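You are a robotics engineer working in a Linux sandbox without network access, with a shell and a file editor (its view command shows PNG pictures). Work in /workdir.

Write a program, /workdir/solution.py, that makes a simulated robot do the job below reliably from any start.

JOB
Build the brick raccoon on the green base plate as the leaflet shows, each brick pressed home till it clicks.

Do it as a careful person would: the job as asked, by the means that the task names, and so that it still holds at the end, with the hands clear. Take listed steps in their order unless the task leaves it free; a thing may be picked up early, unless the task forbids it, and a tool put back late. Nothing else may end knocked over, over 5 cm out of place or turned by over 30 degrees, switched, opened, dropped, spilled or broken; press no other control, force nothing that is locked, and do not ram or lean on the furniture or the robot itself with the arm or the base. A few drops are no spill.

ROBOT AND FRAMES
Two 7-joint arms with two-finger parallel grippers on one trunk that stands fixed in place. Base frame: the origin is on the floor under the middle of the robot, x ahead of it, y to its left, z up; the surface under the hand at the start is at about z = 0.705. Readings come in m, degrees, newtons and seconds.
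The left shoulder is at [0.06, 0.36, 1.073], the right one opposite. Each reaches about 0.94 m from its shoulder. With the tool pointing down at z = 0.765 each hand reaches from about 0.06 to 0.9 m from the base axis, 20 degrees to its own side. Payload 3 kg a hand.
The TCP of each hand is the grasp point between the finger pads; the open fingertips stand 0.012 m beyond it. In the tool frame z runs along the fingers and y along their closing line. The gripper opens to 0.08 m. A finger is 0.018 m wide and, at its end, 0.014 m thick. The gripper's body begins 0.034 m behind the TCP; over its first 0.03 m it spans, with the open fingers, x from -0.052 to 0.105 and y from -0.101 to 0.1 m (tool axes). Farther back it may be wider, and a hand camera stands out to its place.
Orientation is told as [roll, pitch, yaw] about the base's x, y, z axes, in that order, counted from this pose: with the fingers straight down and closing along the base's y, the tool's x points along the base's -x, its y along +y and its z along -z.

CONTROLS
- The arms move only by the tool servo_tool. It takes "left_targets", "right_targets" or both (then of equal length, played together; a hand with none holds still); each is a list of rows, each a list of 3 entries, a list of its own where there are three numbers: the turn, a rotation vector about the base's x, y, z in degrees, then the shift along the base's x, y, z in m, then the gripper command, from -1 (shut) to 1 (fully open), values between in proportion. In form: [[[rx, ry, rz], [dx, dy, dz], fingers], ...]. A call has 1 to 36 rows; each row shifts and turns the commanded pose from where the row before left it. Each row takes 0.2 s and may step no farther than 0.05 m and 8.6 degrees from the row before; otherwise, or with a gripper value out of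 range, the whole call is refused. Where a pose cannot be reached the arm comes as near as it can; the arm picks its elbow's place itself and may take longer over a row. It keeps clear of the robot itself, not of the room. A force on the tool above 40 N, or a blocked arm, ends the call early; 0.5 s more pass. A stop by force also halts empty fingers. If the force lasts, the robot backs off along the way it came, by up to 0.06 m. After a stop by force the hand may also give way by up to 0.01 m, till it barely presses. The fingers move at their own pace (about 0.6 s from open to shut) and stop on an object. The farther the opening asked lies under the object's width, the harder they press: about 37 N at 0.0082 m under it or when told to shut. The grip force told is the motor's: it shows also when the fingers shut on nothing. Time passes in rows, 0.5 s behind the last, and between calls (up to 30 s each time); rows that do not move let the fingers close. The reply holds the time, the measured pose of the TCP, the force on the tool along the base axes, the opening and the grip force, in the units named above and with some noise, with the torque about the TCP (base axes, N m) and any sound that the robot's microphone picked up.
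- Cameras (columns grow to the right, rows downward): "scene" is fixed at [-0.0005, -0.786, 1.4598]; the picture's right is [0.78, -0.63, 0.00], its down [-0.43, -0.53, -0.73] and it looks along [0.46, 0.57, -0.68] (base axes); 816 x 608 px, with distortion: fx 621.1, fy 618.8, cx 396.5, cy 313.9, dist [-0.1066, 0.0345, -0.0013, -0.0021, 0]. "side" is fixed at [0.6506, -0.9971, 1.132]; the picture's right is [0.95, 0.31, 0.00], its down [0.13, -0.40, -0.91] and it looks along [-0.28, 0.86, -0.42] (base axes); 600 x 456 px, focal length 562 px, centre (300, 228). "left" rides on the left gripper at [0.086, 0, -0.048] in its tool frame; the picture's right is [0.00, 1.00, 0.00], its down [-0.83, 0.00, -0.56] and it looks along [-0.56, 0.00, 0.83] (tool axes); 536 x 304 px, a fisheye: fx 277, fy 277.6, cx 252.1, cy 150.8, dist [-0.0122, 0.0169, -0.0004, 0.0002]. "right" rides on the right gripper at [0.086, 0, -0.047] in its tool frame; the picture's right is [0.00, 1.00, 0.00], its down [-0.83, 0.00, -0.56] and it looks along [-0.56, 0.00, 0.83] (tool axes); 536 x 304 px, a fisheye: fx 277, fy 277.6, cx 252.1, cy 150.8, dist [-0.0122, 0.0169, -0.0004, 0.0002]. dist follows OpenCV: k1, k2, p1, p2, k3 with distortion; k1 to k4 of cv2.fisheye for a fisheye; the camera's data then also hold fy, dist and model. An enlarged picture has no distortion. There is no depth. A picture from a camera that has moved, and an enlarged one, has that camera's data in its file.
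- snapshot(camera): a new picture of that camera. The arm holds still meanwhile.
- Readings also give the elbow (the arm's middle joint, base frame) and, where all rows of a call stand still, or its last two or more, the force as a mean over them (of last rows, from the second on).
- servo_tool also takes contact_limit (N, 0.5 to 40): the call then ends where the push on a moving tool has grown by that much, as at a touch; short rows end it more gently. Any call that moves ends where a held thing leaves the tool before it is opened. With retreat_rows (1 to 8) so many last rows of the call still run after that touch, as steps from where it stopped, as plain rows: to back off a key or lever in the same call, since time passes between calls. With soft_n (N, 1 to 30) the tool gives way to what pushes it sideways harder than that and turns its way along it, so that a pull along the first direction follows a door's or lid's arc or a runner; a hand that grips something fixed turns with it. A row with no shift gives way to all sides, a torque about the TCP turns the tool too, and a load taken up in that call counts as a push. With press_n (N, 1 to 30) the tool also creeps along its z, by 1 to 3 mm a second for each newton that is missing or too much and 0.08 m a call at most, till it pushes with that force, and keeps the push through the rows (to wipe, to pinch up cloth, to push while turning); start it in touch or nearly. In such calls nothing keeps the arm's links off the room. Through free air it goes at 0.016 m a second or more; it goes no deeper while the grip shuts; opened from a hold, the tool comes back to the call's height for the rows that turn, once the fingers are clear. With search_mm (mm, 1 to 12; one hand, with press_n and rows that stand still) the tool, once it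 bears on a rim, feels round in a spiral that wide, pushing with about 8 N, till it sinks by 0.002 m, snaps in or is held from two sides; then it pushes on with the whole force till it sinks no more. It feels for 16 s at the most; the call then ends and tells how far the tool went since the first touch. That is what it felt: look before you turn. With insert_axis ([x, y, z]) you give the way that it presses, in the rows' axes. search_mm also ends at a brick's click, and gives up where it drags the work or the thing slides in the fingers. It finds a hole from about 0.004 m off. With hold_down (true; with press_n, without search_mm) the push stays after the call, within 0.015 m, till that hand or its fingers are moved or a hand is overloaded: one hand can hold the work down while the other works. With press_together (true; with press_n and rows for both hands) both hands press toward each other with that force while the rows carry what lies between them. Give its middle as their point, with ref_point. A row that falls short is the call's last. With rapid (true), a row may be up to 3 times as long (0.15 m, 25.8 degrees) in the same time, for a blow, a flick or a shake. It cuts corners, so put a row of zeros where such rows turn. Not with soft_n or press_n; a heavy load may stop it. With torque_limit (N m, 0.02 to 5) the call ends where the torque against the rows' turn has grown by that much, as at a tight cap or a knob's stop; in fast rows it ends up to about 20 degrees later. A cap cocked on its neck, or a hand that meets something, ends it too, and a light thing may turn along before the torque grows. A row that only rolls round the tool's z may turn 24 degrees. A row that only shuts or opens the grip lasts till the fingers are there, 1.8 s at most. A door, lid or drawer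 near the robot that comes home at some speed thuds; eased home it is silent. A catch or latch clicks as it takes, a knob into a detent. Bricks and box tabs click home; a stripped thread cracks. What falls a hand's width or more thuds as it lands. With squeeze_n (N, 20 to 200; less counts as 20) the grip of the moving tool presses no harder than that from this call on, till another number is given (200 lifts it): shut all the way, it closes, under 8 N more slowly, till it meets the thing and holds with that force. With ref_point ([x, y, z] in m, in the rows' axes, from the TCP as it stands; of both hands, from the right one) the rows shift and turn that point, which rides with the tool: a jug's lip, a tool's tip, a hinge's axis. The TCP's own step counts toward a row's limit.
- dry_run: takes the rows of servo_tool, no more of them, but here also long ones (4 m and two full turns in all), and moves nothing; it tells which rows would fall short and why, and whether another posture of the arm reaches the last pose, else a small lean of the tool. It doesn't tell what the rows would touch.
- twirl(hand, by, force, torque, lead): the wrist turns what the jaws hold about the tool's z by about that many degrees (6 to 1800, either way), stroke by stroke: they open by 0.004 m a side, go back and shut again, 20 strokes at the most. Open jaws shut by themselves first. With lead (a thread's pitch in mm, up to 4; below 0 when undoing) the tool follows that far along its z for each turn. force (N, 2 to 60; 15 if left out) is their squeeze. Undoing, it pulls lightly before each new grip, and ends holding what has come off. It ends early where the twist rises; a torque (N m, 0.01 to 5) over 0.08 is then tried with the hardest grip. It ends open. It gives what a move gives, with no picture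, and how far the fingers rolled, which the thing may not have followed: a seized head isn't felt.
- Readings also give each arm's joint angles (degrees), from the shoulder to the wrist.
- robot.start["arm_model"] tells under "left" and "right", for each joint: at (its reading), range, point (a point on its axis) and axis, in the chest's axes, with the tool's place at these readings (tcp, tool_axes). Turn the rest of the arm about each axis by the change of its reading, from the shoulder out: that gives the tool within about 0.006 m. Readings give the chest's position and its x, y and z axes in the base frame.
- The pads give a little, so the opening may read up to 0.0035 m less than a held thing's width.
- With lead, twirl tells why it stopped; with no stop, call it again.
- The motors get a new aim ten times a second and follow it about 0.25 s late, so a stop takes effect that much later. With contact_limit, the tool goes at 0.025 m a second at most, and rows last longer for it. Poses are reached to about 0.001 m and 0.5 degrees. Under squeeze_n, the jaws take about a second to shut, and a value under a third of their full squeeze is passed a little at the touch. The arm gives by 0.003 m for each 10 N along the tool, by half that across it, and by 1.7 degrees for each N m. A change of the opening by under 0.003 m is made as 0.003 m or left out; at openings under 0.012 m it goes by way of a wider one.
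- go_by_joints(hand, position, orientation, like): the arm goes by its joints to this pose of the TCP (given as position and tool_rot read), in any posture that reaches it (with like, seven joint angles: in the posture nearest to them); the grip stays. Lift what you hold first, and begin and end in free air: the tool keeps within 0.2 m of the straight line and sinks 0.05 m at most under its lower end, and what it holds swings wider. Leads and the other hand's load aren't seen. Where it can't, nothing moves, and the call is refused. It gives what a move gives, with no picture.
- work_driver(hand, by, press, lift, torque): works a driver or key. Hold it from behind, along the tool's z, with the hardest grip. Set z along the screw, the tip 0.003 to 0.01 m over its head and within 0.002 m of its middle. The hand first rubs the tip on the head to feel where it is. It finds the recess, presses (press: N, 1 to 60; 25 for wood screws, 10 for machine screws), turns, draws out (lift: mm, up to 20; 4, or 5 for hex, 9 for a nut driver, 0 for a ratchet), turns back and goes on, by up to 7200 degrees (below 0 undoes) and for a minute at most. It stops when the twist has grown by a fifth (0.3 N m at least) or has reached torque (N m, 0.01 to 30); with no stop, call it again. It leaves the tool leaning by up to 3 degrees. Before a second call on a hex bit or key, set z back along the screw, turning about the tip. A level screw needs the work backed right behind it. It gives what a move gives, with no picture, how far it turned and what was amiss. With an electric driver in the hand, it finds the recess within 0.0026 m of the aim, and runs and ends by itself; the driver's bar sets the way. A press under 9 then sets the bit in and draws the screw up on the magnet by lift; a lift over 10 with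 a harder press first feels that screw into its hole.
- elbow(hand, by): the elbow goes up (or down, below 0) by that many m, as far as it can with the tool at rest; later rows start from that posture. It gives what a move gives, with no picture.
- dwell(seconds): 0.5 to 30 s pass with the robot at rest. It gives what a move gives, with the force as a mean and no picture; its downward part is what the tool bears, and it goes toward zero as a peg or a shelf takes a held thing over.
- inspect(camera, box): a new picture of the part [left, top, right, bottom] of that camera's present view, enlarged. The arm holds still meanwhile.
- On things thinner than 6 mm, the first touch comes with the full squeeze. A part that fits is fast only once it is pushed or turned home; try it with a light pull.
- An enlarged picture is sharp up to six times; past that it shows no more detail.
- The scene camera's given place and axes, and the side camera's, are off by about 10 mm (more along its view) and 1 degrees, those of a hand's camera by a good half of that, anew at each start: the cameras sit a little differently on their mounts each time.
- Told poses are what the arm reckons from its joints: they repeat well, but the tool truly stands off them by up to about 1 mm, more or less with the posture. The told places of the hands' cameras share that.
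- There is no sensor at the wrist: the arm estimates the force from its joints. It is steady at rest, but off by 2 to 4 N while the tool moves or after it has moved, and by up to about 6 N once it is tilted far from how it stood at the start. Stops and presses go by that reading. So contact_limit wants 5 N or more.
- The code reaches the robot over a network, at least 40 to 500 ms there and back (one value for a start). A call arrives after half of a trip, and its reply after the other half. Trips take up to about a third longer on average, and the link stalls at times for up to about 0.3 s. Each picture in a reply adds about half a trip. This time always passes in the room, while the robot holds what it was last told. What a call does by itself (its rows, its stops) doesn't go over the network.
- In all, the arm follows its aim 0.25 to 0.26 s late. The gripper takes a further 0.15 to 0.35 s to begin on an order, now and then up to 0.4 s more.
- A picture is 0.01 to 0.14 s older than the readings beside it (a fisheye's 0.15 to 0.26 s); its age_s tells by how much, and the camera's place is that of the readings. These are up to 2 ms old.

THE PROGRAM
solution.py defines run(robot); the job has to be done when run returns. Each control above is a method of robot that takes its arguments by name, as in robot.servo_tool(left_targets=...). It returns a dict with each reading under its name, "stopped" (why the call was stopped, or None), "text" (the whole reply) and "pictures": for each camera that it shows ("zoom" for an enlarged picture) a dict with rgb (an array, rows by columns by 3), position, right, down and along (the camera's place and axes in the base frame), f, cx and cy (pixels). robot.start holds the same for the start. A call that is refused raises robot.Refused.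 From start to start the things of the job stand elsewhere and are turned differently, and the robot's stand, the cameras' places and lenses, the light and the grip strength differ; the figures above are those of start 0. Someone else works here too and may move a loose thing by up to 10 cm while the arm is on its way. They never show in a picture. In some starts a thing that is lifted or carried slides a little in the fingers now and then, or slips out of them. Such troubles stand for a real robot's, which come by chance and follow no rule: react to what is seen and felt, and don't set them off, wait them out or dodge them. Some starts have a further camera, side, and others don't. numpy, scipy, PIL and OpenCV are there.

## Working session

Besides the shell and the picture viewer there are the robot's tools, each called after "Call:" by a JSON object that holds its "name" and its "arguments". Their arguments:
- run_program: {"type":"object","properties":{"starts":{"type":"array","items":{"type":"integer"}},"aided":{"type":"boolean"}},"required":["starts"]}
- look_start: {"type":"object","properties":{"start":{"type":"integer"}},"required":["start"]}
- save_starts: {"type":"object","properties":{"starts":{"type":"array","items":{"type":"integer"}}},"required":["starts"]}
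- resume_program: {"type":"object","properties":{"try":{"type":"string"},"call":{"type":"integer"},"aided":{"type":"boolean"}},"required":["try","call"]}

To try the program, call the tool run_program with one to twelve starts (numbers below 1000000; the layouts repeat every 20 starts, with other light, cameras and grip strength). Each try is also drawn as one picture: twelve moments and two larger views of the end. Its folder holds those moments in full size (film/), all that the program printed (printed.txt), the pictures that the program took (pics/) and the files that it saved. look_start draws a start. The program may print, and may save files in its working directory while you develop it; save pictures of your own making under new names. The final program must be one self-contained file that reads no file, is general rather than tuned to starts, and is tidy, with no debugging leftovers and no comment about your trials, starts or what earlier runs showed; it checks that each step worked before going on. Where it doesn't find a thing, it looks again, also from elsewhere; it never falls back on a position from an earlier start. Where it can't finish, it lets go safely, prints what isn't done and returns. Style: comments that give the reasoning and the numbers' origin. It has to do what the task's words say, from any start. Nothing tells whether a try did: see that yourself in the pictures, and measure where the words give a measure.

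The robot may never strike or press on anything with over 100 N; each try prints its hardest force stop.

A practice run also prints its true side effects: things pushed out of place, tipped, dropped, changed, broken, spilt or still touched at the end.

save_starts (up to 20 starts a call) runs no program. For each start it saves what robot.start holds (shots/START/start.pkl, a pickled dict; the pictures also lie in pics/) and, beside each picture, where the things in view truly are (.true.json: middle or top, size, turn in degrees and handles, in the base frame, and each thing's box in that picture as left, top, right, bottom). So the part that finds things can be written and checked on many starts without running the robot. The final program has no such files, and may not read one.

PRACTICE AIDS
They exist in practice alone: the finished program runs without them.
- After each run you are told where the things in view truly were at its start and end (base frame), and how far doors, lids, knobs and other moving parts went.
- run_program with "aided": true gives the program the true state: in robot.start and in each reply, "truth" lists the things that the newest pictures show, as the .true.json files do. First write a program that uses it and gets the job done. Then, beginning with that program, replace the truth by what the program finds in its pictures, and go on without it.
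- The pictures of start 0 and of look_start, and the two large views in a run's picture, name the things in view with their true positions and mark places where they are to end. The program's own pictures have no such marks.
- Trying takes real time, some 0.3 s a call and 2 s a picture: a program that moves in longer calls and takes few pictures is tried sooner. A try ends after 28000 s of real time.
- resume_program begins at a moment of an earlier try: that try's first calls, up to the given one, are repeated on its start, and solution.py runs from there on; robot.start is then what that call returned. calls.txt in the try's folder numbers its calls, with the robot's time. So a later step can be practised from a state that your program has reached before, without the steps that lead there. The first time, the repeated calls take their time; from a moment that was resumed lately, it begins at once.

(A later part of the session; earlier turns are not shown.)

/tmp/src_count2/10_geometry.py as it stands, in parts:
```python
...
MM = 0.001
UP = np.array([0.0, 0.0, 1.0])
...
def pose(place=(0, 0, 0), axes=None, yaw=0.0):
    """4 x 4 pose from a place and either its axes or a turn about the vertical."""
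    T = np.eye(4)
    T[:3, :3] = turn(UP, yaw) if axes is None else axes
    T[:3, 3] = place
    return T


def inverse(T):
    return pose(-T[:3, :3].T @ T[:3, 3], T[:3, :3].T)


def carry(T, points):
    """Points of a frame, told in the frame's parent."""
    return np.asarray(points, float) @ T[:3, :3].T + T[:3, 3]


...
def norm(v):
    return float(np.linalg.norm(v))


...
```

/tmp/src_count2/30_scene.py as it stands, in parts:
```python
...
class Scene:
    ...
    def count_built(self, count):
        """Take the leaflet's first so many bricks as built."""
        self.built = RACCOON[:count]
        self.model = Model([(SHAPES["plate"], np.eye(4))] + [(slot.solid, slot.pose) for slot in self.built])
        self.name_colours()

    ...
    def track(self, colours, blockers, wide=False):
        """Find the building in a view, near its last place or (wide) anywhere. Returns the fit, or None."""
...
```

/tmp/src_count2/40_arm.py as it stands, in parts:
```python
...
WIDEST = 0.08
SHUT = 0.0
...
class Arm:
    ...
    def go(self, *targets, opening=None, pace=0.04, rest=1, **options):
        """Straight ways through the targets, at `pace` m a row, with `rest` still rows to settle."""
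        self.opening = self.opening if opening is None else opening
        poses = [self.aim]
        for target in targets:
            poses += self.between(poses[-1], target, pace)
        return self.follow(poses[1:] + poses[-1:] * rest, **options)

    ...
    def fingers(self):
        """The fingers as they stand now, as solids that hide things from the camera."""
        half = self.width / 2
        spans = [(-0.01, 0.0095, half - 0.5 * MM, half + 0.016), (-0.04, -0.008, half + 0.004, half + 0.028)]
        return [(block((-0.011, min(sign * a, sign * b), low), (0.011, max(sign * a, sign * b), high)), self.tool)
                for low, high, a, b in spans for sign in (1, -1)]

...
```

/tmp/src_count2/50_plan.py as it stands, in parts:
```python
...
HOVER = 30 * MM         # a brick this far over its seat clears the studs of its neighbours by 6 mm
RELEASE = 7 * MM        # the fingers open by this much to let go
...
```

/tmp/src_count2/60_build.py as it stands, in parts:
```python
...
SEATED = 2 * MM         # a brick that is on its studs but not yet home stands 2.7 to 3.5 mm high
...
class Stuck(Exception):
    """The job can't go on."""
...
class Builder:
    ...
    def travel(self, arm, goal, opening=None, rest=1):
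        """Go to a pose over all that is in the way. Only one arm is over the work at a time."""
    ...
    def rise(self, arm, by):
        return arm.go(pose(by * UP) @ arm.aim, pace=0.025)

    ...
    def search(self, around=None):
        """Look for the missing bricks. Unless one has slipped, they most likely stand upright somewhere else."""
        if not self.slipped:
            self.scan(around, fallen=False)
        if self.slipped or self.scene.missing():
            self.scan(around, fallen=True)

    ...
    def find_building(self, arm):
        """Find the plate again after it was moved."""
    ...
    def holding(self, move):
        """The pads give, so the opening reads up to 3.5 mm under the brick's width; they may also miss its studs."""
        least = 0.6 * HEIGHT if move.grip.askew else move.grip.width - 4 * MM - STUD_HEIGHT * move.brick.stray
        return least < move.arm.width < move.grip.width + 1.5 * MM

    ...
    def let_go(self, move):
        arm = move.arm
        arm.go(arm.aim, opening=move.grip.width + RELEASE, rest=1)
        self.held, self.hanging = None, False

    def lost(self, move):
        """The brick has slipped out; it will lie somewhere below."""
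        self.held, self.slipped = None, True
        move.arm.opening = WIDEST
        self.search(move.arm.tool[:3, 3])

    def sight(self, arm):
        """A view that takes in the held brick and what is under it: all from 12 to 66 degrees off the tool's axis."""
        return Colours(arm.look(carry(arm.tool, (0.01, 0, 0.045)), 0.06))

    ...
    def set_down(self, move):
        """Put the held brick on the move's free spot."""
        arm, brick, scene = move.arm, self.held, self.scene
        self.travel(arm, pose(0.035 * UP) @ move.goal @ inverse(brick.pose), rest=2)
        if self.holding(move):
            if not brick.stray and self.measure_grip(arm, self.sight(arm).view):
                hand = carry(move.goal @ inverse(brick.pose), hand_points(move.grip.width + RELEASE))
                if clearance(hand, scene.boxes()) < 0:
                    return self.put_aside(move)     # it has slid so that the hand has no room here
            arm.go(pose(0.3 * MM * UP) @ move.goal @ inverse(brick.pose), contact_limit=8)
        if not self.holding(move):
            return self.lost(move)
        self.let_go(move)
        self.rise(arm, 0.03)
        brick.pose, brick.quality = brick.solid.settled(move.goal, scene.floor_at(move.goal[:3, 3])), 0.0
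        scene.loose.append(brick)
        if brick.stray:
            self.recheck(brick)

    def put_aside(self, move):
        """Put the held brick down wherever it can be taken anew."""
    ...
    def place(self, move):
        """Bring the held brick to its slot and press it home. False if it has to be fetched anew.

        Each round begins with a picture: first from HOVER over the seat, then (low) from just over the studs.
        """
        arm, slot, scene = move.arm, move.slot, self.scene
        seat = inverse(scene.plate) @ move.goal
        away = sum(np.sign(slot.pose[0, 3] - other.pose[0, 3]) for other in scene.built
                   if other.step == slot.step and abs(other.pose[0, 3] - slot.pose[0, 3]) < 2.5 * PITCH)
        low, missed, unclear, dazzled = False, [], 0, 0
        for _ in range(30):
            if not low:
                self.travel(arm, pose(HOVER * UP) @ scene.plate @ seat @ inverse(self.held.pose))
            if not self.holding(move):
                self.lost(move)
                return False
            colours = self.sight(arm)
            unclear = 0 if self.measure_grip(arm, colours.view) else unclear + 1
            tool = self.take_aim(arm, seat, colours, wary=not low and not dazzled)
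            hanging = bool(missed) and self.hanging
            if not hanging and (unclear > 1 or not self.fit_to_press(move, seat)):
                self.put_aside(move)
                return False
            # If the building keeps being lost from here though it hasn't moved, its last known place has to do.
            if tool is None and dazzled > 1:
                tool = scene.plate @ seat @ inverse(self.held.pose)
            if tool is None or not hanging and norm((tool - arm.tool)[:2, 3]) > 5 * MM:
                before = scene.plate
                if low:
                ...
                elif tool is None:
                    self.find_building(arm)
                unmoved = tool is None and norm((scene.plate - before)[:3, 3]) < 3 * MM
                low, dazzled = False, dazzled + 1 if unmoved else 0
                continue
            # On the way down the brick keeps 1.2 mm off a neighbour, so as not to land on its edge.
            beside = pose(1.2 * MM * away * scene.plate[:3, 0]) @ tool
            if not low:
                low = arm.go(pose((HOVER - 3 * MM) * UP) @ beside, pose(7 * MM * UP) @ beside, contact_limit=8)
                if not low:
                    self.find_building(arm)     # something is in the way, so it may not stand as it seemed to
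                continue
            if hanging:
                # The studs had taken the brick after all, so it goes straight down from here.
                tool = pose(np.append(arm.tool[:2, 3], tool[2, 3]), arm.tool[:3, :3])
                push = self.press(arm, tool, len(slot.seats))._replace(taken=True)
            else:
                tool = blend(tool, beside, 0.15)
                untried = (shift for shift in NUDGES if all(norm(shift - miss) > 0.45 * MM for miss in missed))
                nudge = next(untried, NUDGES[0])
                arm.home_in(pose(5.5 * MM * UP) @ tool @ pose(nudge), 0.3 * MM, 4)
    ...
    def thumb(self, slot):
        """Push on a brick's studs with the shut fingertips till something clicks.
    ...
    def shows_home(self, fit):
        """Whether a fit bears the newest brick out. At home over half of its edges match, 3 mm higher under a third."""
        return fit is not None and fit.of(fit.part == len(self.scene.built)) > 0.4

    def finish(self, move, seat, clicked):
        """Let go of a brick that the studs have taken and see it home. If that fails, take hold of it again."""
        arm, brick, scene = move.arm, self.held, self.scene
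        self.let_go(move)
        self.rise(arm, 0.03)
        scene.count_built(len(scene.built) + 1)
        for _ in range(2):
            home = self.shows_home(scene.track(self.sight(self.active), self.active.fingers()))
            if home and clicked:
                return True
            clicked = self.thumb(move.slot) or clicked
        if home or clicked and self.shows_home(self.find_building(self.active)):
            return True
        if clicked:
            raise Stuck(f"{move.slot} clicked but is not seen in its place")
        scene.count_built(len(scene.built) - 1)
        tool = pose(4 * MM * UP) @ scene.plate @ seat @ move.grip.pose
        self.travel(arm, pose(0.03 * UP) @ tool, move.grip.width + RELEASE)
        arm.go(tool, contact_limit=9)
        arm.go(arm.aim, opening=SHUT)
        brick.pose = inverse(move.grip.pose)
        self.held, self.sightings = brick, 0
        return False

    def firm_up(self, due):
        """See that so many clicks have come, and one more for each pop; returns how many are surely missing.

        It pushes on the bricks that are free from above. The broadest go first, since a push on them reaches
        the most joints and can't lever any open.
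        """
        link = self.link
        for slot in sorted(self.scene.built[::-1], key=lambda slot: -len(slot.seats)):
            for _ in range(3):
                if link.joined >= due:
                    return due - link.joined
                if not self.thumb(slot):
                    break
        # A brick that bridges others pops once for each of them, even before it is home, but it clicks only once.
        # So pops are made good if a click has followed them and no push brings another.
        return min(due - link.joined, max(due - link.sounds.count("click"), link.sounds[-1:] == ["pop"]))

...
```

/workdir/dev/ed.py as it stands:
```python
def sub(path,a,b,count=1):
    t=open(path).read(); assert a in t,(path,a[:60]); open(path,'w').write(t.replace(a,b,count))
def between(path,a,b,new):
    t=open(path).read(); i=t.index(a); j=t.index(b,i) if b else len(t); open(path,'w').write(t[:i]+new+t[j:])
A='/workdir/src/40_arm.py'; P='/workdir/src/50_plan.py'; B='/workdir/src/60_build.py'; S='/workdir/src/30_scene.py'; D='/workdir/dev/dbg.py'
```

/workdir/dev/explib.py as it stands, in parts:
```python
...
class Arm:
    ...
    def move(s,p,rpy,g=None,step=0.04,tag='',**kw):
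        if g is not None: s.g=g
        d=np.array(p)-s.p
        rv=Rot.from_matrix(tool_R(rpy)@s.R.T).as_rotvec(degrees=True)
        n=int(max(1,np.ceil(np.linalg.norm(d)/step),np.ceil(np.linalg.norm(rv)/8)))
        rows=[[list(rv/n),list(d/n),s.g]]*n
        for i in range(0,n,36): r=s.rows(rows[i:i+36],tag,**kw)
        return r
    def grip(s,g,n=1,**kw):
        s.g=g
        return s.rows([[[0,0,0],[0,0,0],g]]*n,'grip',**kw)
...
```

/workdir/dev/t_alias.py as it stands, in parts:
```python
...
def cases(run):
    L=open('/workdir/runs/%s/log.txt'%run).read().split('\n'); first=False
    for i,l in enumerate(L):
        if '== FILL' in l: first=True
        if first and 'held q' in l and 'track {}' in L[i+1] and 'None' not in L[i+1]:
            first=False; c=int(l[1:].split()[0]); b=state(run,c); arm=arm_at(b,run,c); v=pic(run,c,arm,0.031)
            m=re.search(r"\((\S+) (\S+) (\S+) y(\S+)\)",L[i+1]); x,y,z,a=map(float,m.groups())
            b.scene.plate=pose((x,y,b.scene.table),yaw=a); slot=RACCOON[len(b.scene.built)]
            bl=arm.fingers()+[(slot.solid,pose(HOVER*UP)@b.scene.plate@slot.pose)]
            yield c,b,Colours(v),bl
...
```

View /workdir/view/a.png

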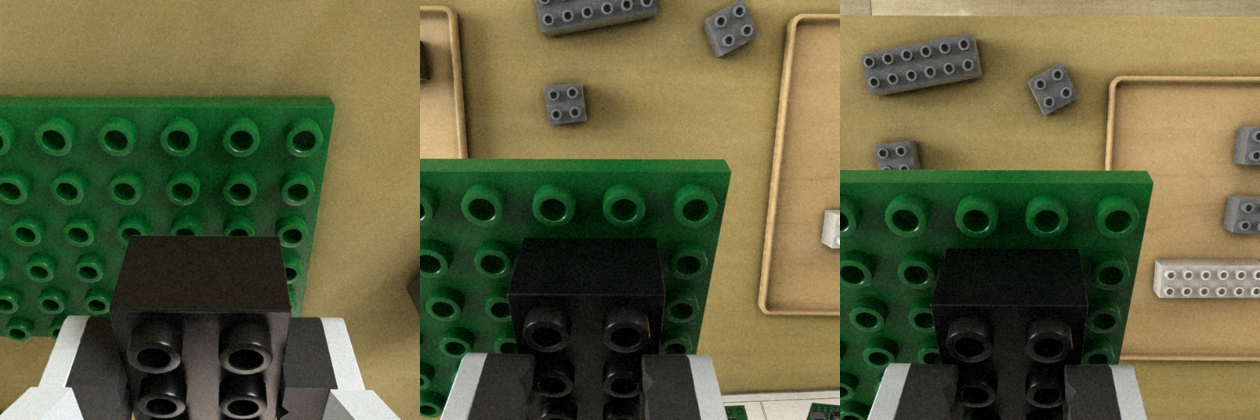

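```bash
cd /workdir && grep -H "stopped" runs/0[3-6]*/log.txt | grep -v "as was asked.*w 0.03\|passed its limit" | sed -e 's/runs\///' -e 's/\/log.txt//' -e 's/  */ /g' -e 's/stopped in row [0-9]* (.* hand)://' | awk '{ if ($0 !~ /w 0.03[01]/) print }' | cut -c1-190 | awk '!seen[$2 $3 $4 $5 $6 $7 $8 $9]++' | tail -32; cat src/28_strays.py
```

```text
036_start125:[74 209s] servo right 13 {} pos [0.5257, -0.0518, 0.7611] F [-0.1, 0.8, 1.7] w 0.005  the held thing left the tool; the commanded pose is now the measured one
036_start125:[107 296s] servo right 8 {} pos [0.5247, -0.0511, 0.7605] F [-1.3, 1.9, 1.6] w 0.037  the held thing left the tool; the commanded pose is now the measured one
038_start209:[87 264s] servo left 13 {} pos [0.728, 0.0802, 0.7608] F [-1.9, 1.2, 0.8] w 0.0  the held thing left the tool; the commanded pose is now the measured one
041_start309:[95 269s] servo left 29 {} pos [0.7257, 0.1014, 0.9244] F [-2.5, -0.3, -1.1] w 0.0 heard: thud |  the held thing left the tool; the commanded pose is now the measured one
041_start309:[391 751s] servo right 2 {'contact_limit': 8} pos [0.6062, -0.1321, 0.7502] F [-0.1, 0.8, 1.2] w 0.0  the held thing left the tool; the commanded pose is now the measured one
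042_start316:[45 119s] servo left 9 {} pos [0.7017, 0.08, 0.7609] F [-2.3, -0.9, -0.7] w 0.037  the held thing left the tool; the commanded pose is now the measured one
045_start314:[465 1101s] servo right 2 {'contact_limit': 5} pos [0.7816, -0.0707, 0.805] F [0.0, 0.8, 3.3] w 0.0  the force on the tool changed by as much as was asked; the commanded pose no
045_start314:[480 1126s] servo right 2 {'contact_limit': 5} pos [0.691, -0.0021, 0.7431] F [-1.8, -0.3, 0.8] w 0.0  the force on the tool changed by as much as was asked; the commanded pose 
045_start314:[493 1147s] servo right 2 {'contact_limit': 5} pos [0.7269, -0.055, 0.7418] F [-3.9, 0.1, 1.6] w 0.0  the force on the tool changed by as much as was asked; the commanded pose n
050_start322:[277 475s] servo left 2 {'contact_limit': 8} pos [0.497, -0.0331, 0.7405] F [-0.8, 0.8, 1.8] w 0.0  the held thing left the tool; the commanded pose is now the measured one
050_start326:[159 284s] servo left 29 {} pos [0.4405, 0.024, 0.7589] F [0.0, -1.6, 0.6] w 0.0  the held thing left the tool; the commanded pose is now the measured one
051_start333:[160 289s] servo left 21 {} pos [0.6477, -0.0755, 0.8022] F [-1.2, 1.0, -1.4] w 0.0  the held thing left the tool; the commanded pose is now the measured one
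051_start333:[328 581s] servo right 13 {} pos [0.6156, -0.0607, 0.818] F [-0.4, 1.8, 0.2] w 0.0  the held thing left the tool; the commanded pose is now the measured one
059_start342:[451 854s] servo left 2 {'contact_limit': 9} pos [0.5229, 0.3373, 0.7417] F [1.7, -0.5, 0.7] w 0.0418  the force on the tool changed by as much as was asked; the commanded pose 
064_start351:[44 115s] servo right 3 {'contact_limit': 8} pos [0.6732, -0.0213, 0.746] F [-0.1, -1.6, 0.5] w 0.024  the force on the tool changed by as much as was asked; the commanded pose 


# ---- Finding fallen bricks

class AllRound:
    """Views of one place from several sides, for finding a fallen brick there, whichever way up it lies."""

    CUBE_TURNS = Rotation.create_group("O")
    # The search, stage by stage: how far off an edge still counts (pixels of 0.7 mm), how many poses go on, and
    # how often each of them is shaken.
    STAGES = ((6, 3000, 8), (6, 600, 25), (3, 150, 50), (1, 40, 80))

    def __init__(self, sights, point, known, colour):
        self.sights, self.point, self.known, self.colour = sights, point, known, colour
        self.layers = []
        for colours in sights:
            edges = EdgeMaps(colours.view, point)
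            view = edges.view
            # The bounds on the brightness are wide, as a black face may glare and a light one lie in shadow.
            shade = colours.brightness / colours.level
            body = colours.neutral & (shade < 0.55 if colour == "black" else shade > 0.33)
            green, body = (cv2.resize(mask.astype(np.float32), view.rgb.shape[:2], interpolation=cv2.INTER_AREA)
                           for mask in (colours.green, body))
            # Where a known brick shows, the fallen one may be before or behind it: that speaks for neither.
            taken = np.zeros(green.shape, bool)
            for solid, T in known:
                taken |= silhouette(view, solid, T, 1.5 * MM) & (solid is not SHAPES["plate"])
            maps, spread = edges.maps * ~taken * (cv2.blur(green, (5, 5)) < 0.9), {}
            for reach in range(1, 7):
                spread[reach] = np.maximum(maps, 0.35 * taken).astype(np.float32)
                maps = np.array([0.15 * m + 0.85 * cv2.dilate(m, np.ones((3, 3))) for m in maps])
            body[taken] = 0.5
            self.layers.append((view, spread, cv2.GaussianBlur(body, (0, 0), 2)))

    @staticmethod
    def pixels(view, q):
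        """Rows and columns of points in the camera's frame."""
        return tuple((q[..., k] / q[..., 2] * np.float32(view.f) + np.float32(view.centre[k] + 0.5))
                     .astype(np.int32).clip(0, len(view.rgb) - 1) for k in (1, 0))

    def rate(self, model, turns, middles, reach):
        """How well edges and colours bear out the model, for each of its turns about and places of its middle."""
        solid, total = model.parts[0][0], 0.0
        use = model.stud < (0 if reach > 1 else np.inf)
        points = np.vstack([model.points[use] - solid.middle, 0.75 * (solid.corners - solid.middle), [(0, 0, 0)]])
        count, holes = use.sum(), model.stud[use] >= 0
        for view, spread, body in self.layers:
            axes = (turns.as_matrix().transpose(0, 2, 1) @ view.pose[:3, :3]).astype(np.float32)
            centres = ((middles - view.eye) @ view.pose[:3, :3]).astype(np.float32)
            q = points.astype(np.float32) @ axes + centres[:, None]
            rows, columns = self.pixels(view, q)
            along = model.tangents[use].astype(np.float32) @ axes
            along = along[..., :2] - q[:, :count, :2] * (along[..., 2:] / q[:, :count, 2:])
            layer = EdgeMaps.layer(along[..., 0], -along[..., 1], holes)
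            sight = -(axes @ unit(centres)[..., None])[..., 0]
            facing = np.maximum(sight @ model.face_a[use].T, sight @ model.face_b[use].T) > model.least_slant[use]
            total += (spread[reach][layer, rows[:, :count], columns[:, :count]] * facing).sum(1) / facing.sum(1)
            total += 0.5 * body[rows[:, count:], columns[:, count:]].mean(1)
        return total

    def places(self, floor):
        """Random places for a brick's middle: off the floor, outside the known things, and in the brick's colour."""
        places = self.point + CHANCE.uniform(-0.07, 0.07, (300000, 3))
        places = places[places[:, 2] > floor + 7 * MM]
        colour = sum(body[self.pixels(view, (places - view.eye) @ view.pose[:3, :3])] for view, _, body in self.layers)
        places = places[np.argsort(-colour)[:15000]]
        for solid, T in self.known:
            places = places[solid.outside(carry(inverse(T), places)) > 6 * MM]
        return places[:2000]

    def guess(self, solid, places):
        """The solid's likeliest pose, from random ones that are shaken at random and keep what rates better."""
        sparse, middles = Model([(solid, np.eye(4))], 8 * MM, 6), places.repeat(10, 0)
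        turns = Rotation.from_quat(CHANCE.normal(size=(len(middles), 4)))
        for reach, count, shakes in self.STAGES:
            ratings = self.rate(sparse, turns, middles, reach)
            best = np.argsort(-ratings)[:count]
            ratings, turns, middles, count = ratings[best], turns[best], middles[best], len(best)
            for _ in range(shakes):
                steps = CHANCE.normal(size=(2, count, 3)) * CHANCE.uniform(0.12, 0.6, (2, count, 1)) * (reach + 1) * MM
                # Now and then a pose is laid on another face, as the outline may fit that way too.
                flips = self.CUBE_TURNS[CHANCE.integers(24, size=count)].as_rotvec() * (CHANCE.random((count, 1)) < 0.2)
                turned = Rotation.from_rotvec(steps[0] / solid.high[0]) * turns * Rotation.from_rotvec(flips)
                rated = self.rate(sparse, turned, middles + steps[1], reach)
                better = (rated > ratings)[:, None]
                turns = Rotation.from_quat(np.where(better, turned.as_quat(), turns.as_quat()))
                middles, ratings = middles + better * steps[1], np.maximum(rated, ratings)
        return pose(middles[ratings.argmax()], turns[int(ratings.argmax())].as_matrix()) @ pose(-solid.middle)

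    def judge(self, shape, start):
        """Fit a guess. Returns the evidence for it, summed as in weigh, and the brick."""
        model, views = MODELS[shape], [colours.view for colours in self.sights]
        T = fit_model(model, start, views, [2 * MM] * 3 + [5] * 3, reach=2 * MM, blockers=self.known).pose
        # The arm's poses err by up to 1 mm, differently for each view; so each view is judged with that leeway.
        fits = [fit_model(model, T, [view], [0.7 * MM] * 3 + [0.5] * 3, blockers=self.known) for view in views]
        support = np.concatenate([fit.support for fit in fits] + [[0.0]])
        core = carry(T, 0.7 * SHAPES[shape].corners + 0.3 * SHAPES[shape].centre)
        if any(solid.outside(carry(inverse(place), core)).min() < 0 for solid, place in self.known):
            support[:] = 0      # it can't lie inside something else, whose edges it has only borrowed
        brick = Brick(shape, T, float(support.mean()), views[0].pixel_size(self.point), SHADES[self.colour])
        return (support - 0.5).sum(), brick

    def find(self, shape, floor):
        """A brick of this shape, or None. A right pose has over 0.6 of its edges borne out, a wrong one about 0.4."""
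        solid, places, judged = SHAPES[shape], self.places(floor), []
        if not len(places):
            return None
        # Turned over, a brick has the same edges; only the holes in its studs tell the two ways apart.
        over = pose(solid.middle, turn((1, 0, 0), 180)) @ pose(-solid.middle)
        for _ in range(3):
            start = self.guess(solid, places)
            judged += [self.judge(shape, start), self.judge(shape, start @ over)]
            brick = max(judged, key=lambda item: item[0])[1]
            if brick.quality > 0.66:
                break
        return brick if brick.quality > 0.56 else None
```

```bash
cd /workdir && cat src/30_scene.py
```

```text
# ---- What is known about the table

CLUTTER_HEIGHT = 0.27   # taken for all other things on the table: the top of the leaflet, the tallest of them


def box_of(solid, T):
    """The upright box round a solid: x, y, heading (radians), half length, half width and the height of its top."""
    points = carry(T, solid.hull)
    middle, length, width, heading = box_round(points)
    return (*middle, np.radians(heading), length / 2, width / 2, points[:, 2].max())


def level_gaps(points, boxes):
    """How far each point is outside each box, seen from above."""
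    dx, dy = (points[:, None, k] - boxes[:, k] for k in (0, 1))
    c, s = np.cos(boxes[:, 2]), np.sin(boxes[:, 2])
    return np.maximum(np.abs(dx * c + dy * s) - boxes[:, 3], np.abs(dy * c - dx * s) - boxes[:, 4])


def clearance(points, boxes):
    """The least room between the points and the boxes, beside or above them."""
    if not len(boxes):
        return np.inf
    return float(np.maximum(level_gaps(points, boxes), points[:, None, 2] - boxes[:, 5]).min())


class Scene:
    """All that is known about the table: the plate with what is built on it, the loose bricks and the obstacles."""

    def __init__(self, plate):
        self.plate, self.table = plate, plate[2, 3]
        self.trays, self.loose, self.built = [], [], []
        self.clutter = np.zeros((0, 6))
        self.model = MODELS["plate"]

    def parts(self, slots=None):
        """The plate and the bricks on it as solids with their poses in the base frame."""
        slots = self.built if slots is None else slots
        return [(SHAPES["plate"], self.plate)] + [(slot.solid, self.plate @ slot.pose) for slot in slots]

    def count_built(self, count):
        """Take the leaflet's first so many bricks as built."""
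        self.built = RACCOON[:count]
        self.model = Model([(SHAPES["plate"], np.eye(4))] + [(slot.solid, slot.pose) for slot in self.built])
        self.name_colours()

    def floor_at(self, point):
        in_tray = any((np.abs(carry(inverse(T), point)[:2]) < TRAY_HALF).all() for T in self.trays)
        return self.table + TRAY_FLOOR * in_tray

    def rims(self):
        """The trays' rims as boxes, with 1 mm more each side for how well they are known."""
        boxes = []
        for T, axis, sign in itertools.product(self.trays, (0, 1), (1, -1)):
            middle = T[:2, 3] + sign * TRAY_HALF[axis] * T[:2, axis]
            boxes.append((*middle, np.radians(yaw_of(T) + 90 * axis), RIM_WIDTH / 2 + MM,
                          TRAY_HALF[1 - axis] + RIM_WIDTH / 2, self.table + RIM_HEIGHT))
        return boxes

    def floors(self):
        """The table's top and the trays' floors as boxes."""
        trays = [(*T[:2, 3], np.radians(yaw_of(T)), *TRAY_HALF, self.table + TRAY_FLOOR) for T in self.trays]
        return np.array(trays + [(0, 0, 0, 2, 2, self.table)])

    def boxes(self, loose=None, slots=None):
        """Boxes round the rims, the building and the loose bricks: all as they are, or only those given."""
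        bricks = [brick.part for brick in (self.loose if loose is None else loose)]
        return np.array(self.rims() + [box_of(*part) for part in self.parts(slots) + bricks])

    def set_clutter(self, cells):
        boxes = [(x, y, 0, CELL / 2, CELL / 2, self.table + CLUTTER_HEIGHT) for x, y, _ in cells]
        self.clutter = np.array(boxes).reshape(-1, 6)

    def work_area(self, points, margin=0.0):
        """Which points lie in the strip of the table that the trays and the plate take up, grown by the margin."""
        rows = [T[0, 3] + sign * TRAY_HALF[0] for T in self.trays for sign in (1, -1)]
        rows += [self.plate[0, 3] + reach for reach in ((-0.05, 0.05) if self.trays else (-0.2, 0.1))]
        return (points[..., 0] > min(rows) - margin) & (points[..., 0] < max(rows) + margin)

    def notice(self, colours, fingers, wanted):
        """Bring the loose bricks up to date from a view. Returns those seen in it and the unexplained patches."""
        view = colours.view
        for brick in list(self.loose):
            inside = silhouette(view, brick.solid, brick.pose, -3 * MM, upper=True)
            if view.shows(view.project(brick.middle), 10) and inside.any() and colours.wood[inside].mean() > 0.5:
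                self.loose.remove(brick)
        blockers = self.parts() + fingers + [brick.part for brick in self.loose if brick.stray]
        found, patches = find_bricks(colours, self.floor_at, wanted, blockers, self.loose)
        seen = []
        for brick in found:
            known = [other for other in self.loose if brick.overlaps(other)]
            if known and brick.grain > 0.7 * known[0].grain and brick.quality < known[0].quality - 0.08:
                # A poorer sight than the one before tells only about the colour.
                if known[0].shape == brick.shape:
                    known[0].shades += brick.shades
                continue
            if known and known[0].shape == brick.shape:
                brick.shades += known[0].shades
            self.loose = [other for other in self.loose if other not in known] + [brick]
            seen.append(brick)
        self.name_colours()
        return seen, patches

    def find_fallen(self, sights, point):
        """Add the missing bricks that views from all round a point show, whichever way up; returns them."""
        found = []
        for _ in self.missing():
            sure = [brick for brick in self.loose if brick.quality > 0.66 or brick in found]
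            known = self.parts() + [brick.part for brick in sure if norm(brick.middle - point) < 0.25]
            bricks = [AllRound(sights, point, known, colour).find(shape, self.table)
                      for colour, shape in self.missing()]
            brick = max(filter(None, bricks), key=lambda brick: brick.quality, default=None)
            if brick is None:
                break
            floor, feet = self.floor_at(brick.middle), brick.solid.corners[brick.solid.corners[:, 2] < MM]
            brick.stray = np.abs(carry(brick.pose, feet)[:, 2] - floor).max() > 2 * MM
            if not brick.stray:
                brick.pose = pose(np.append(brick.pose[:2, 3], floor), yaw=yaw_of(brick.pose))
            self.loose = [other for other in self.loose if not other.overlaps(brick)] + [brick]
            self.name_colours()
            found.append(brick)
        return found

    def hiding_places(self):
        """Places on the plate and on the building, where a fallen brick doesn't stand out from above."""
        beside = list(itertools.product((-0.045, 0.045), (-0.04, 0.04), [0]))
        places = carry(self.plate, [(x, 0, 0) for x in (-0.05, 0.0, 0.05)] + beside)
        boxes = np.array([box_of(*part) for part in self.parts()])
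        places[:, 2] = np.where(level_gaps(places, boxes) < 5 * MM, boxes[:, 5], self.table).max(1) + 0.012
        return list(places)

    def name_colours(self):
        """Deal out the colours that are still wanted of each shape by the bricks' brightness."""
        for shape in QUARTERS:
            bricks = [brick for brick in self.loose if brick.shape == shape]
            wanted = [slot.colour for slot in RACCOON if slot.shape == shape and slot not in self.built]
            for brick in bricks:
                brick.colour = None
            if bricks and wanted:
                costs = np.array([[brick.unlikeness(colour) ** 2 for colour in wanted] for brick in bricks])
                for row, column in zip(*linear_sum_assignment(costs)):
                    bricks[row].colour = wanted[column] if costs[row, column] < 0.27 ** 2 else None

    def missing(self):
        """Colour and shape of each brick that is still to be built and hasn't been found."""
        wanted = collections.Counter((slot.colour, slot.shape) for slot in RACCOON[len(self.built):])
        return list((wanted - collections.Counter((brick.colour, brick.shape) for brick in self.loose)).elements())

    def borders_agree(self, colours, plate, blockers):
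        """Whether the plate ends where this pose puts its sides; the studs alone fit a whole pitch off too.

        Just inside there must be no wood (green may be lost in a lamp's glare), and just outside no green.
        """
        view, half = colours.view, SHAPES["plate"].high
        solids = [(slot.solid, plate @ slot.pose) for slot in self.built] + blockers
        strips = (-4 * MM, colours.wood), (13 * MM, colours.green)
        for axis, sign, (outward, wrong) in itertools.product((0, 1), (1, -1), strips):
            points = np.full((15, 3), PLATE_HEIGHT)
            points[:, axis] = sign * (half[axis] + outward)
            points[:, 1 - axis] = np.linspace(-0.85, 0.85, 15) * half[1 - axis]
            points = carry(plate, points)
            points = points[view.shows(view.project(points), 4)]
            for solid, T in solids:
                points = points[~solid.hides(carry(inverse(T), points), carry(inverse(T), view.eye), 3 * MM)]
            if len(points) >= 4 and colours.at(wrong, points).mean() > 0.6:
                return False
        return True

    def best_fit(self, colours, blockers, starts, shifts, count):
        """The best fit of the building from so many of the starts, each with its best shift; None if none is good."""
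        blockers = blockers + [brick.part for brick in self.loose if norm(brick.middle - self.plate[:3, 3]) < 0.15]
        maps = EdgeMaps(colours.view, carry(self.plate, self.model.middle))
        freedom, best = [4 * MM, 4 * MM, MM, 0.3, 0.3, 3], None
        for _, start in maps.best(self.model, starts, shifts, count, blockers):
            fit = fit_model(self.model, start, [colours.view], freedom, reach=2 * MM, blockers=blockers)
            if fit.quality > (best.quality if best else 0.5) and self.borders_agree(colours, fit.pose, blockers):
                best = fit
        return best

    def track(self, colours, blockers, wide=False):
        """Find the building in a view, near its last place or (wide) anywhere. Returns the fit, or None."""
        starts, shifts = [spun(self.plate, a) for a in (0, -2, 2, -4, 4)], lattice(9 * MM, 9 * MM)
        if wide:
            rows, columns = np.nonzero(colours.green)
            green = colours.view.on_level(np.stack([columns, rows], 1), self.table + PLATE_HEIGHT)
            green = green[(np.linalg.norm(green - self.plate[:3, 3], axis=1) < 0.2) & self.work_area(green, 0.08)]
            if len(green) < 200:
                return None
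            middle = pose(np.append(np.median(green[:, :2], 0), self.table), self.plate[:3, :3])
            starts, shifts = [spun(middle, a) for a in range(-90, 90, 3)], lattice(0.04, 0.04, step=2 * MM)
        fit = self.best_fit(colours, blockers, starts, shifts, 2 + 3 * wide)
        if fit:
            self.plate = pose(np.append(fit.pose[:2, 3], self.table), yaw=yaw_of(fit.pose))
        return fit

    def rivalled(self, fit, colours, blockers):
        """Whether the building fits better whole pitches off; from close by, the plate's ends hardly show."""
        starts = [fit.pose @ pose(shift) for shift in lattice(6 * PITCH, PITCH, step=PITCH) if shift.any()]
        rival = self.best_fit(colours, blockers, starts, lattice(1.5 * MM, 1.5 * MM), 2)
        return rival is not None and rival.quality > fit.quality + 0.01

    def find_again(self, colours, blockers):
        """Find the building in a view from above, in which it may have been moved."""
        return self.track(colours, blockers) or self.track(colours, blockers, wide=True)
```

```bash
cd /workdir && grep -n "self.corners\|self.hull\|^HOVER\|^RELEASE" src/*.py | head; cat > /tmp/p.py <<'E'
import sys; sys.path.insert(0,'/workdir/dev')
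from ed import *
between(B,'    def lost(self, move):','    def sight(self, arm):','''    def lost(self, move):
        """The brick has slipped out and will lie somewhere below, unless the jaws have caught it by its studs."""
        arm = move.arm
        arm.go(arm.aim, opening=max(arm.width, move.grip.width) + RELEASE, rest=2)
        self.held, self.hanging, self.slipped, arm.opening = None, False, True, WIDEST
        self.search(arm.tool[:3, 3])

''')
sub(B,'''        low, missed, unclear, dazzled = False, [], 0, 0
''','''        low, bumped, missed, unclear, dazzled = False, False, [], 0, 0
''')
sub(B,'''                self.lost(move)
                return False
            colours = self.sight(arm)''','''                self.lost(move)
                return self.fell_into(slot)
            colours = self.sight(arm)''')
sub(B,'''            hanging = bool(missed) and self.hanging
''','''            hanging = (bumped or bool(missed)) and self.hanging
''')
sub(B,'''                self.put_aside(move)
                return False
            # If the building keeps''','''                self.put_aside(move)
                return False
            if bumped and not hanging:
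                self.find_building(arm)     # something is in the way, so it may not stand as it seemed to
                low = bumped = False
                continue
            # If the building keeps''')
sub(B,'''                low = arm.go(pose((HOVER - 3 * MM) * UP) @ beside, pose(7 * MM * UP) @ beside, contact_limit=8)
                if not low:
                    self.find_building(arm)     # something is in the way, so it may not stand as it seemed to
                continue
''','''                way = [pose(height * UP) @ beside for height in (HOVER - 3 * MM, 7 * MM)]
                low, bumped = True, not arm.go(*way, contact_limit=8)
                if bumped and self.holding(move):
                    self.rise(arm, 4 * MM)      # if the brick has slid down onto its studs, the building comes along
                continue
''')
between(B,'    def finish(self, move, seat, clicked):','    def firm_up(self, due):','''    def see_home(self, slot, clicked):
        """Push a brick that stands free in its slot till it has clicked and is seen home; only then it counts."""
        scene = self.scene
        scene.count_built(len(scene.built) + 1)
        for _ in range(2):
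            home = self.shows_home(scene.track(self.sight(self.active), self.active.fingers()))
            if home and clicked:
                return True
            clicked = self.thumb(slot) or clicked
        if home or clicked and self.shows_home(self.find_building(self.active)):
            return True
        if clicked:
            raise Stuck(f"{slot} clicked but is not seen in its place")
        scene.count_built(len(scene.built) - 1)
        return False

    def finish(self, move, seat, clicked):
        """Let go of a brick that the studs have taken and see it home. If that fails, take hold of it again."""
        arm, brick = move.arm, self.held
        self.let_go(move)
        self.rise(arm, 0.03)
        if self.see_home(move.slot, clicked):
            return True
        tool = pose(4 * MM * UP) @ self.scene.plate @ seat @ move.grip.pose
        self.travel(arm, pose(0.03 * UP) @ tool, move.grip.width + RELEASE)
        arm.go(tool, contact_limit=9)
        arm.go(arm.aim, opening=SHUT)
        brick.pose = inverse(move.grip.pose)
        self.held, self.sightings = brick, 0
        return False

    def fell_into(self, slot):
        """Whether a brick has slipped right into the slot and gone home there. Lifted, it might lift the building."""
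        scene = self.scene
        seat = carry(pose(SEATED * UP) @ scene.plate @ slot.pose, slot.solid.corners)
        for brick in scene.loose:
            apart = np.linalg.norm(carry(brick.pose, brick.solid.corners)[:, None] - seat, axis=2).min(1).max()
            if (brick.colour, brick.shape) == (slot.colour, slot.shape) and apart < 5 * MM:
                scene.loose.remove(brick)
                self.fresh = []
                return self.thumb(slot) and self.see_home(slot, True)
        return False

''')
E
python /tmp/p.py; sed -n '/    def thumb/,/    def shows_home/p' src/60_build.py
```

```text
src/10_geometry.py:97:        self.corners = np.array([(x, y, z) for y in (y_from, y_to) for x, z in outline])
src/10_geometry.py:101:        self.offsets = (self.corners @ self.normals.T).max(0)
src/10_geometry.py:106:        self.low, self.high = self.corners.min(0), self.corners.max(0)
src/10_geometry.py:108:        self.centre = self.corners.mean(0)      # within 1 mm of the centre of mass
src/10_geometry.py:110:        self.hull = np.vstack([self.corners] + [stud + ring for stud in self.studs])
src/10_geometry.py:125:        return pose(np.append(place[:2], floor - (self.hull @ R[2]).min()), R)
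src/20_vision.py:88:        self.hull = np.vstack([carry(T, solid.hull) for solid, T in parts])
src/20_vision.py:89:        self.middle = (self.hull.min(0) + self.hull.max(0)) / 2
src/50_plan.py:6:HOVER = 30 * MM         # a brick this far over its seat clears the studs of its neighbours by 6 mm
src/50_plan.py:7:RELEASE = 7 * MM        # the fingers open by this much to let go
    def thumb(self, slot):
        """Push on a brick's studs with the shut fingertips till something clicks.

        A brick clicks only with all its studs home at once, and twelve of them take more than the firmest push.
        So a long brick goes down an end at a time, by pushes one pitch off its middle, which take a quarter less.
        Farther out they would lever the other end up, or a joint below it.
        """
        for offset in (PITCH, -PITCH, 0.0) if slot.shape == "2x6" else (0.0,):
            arm, tool = self.planner.thumb(slot, offset, self.active)
            if arm and self.travel(arm, pose(8 * MM * UP) @ tool, SHUT, rest=3):
                before = len(self.link.sounds)
                self.press(arm, tool, len(slot.seats))
                self.rise(arm, 0.012)
                if self.link.sounds[before:][-1:] == ["click"]:
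                    return True
                self.scene.track(self.sight(arm), arm.fingers())    # the plate creeps by up to 2 mm a push
        return False

    def shows_home(self, fit):
```

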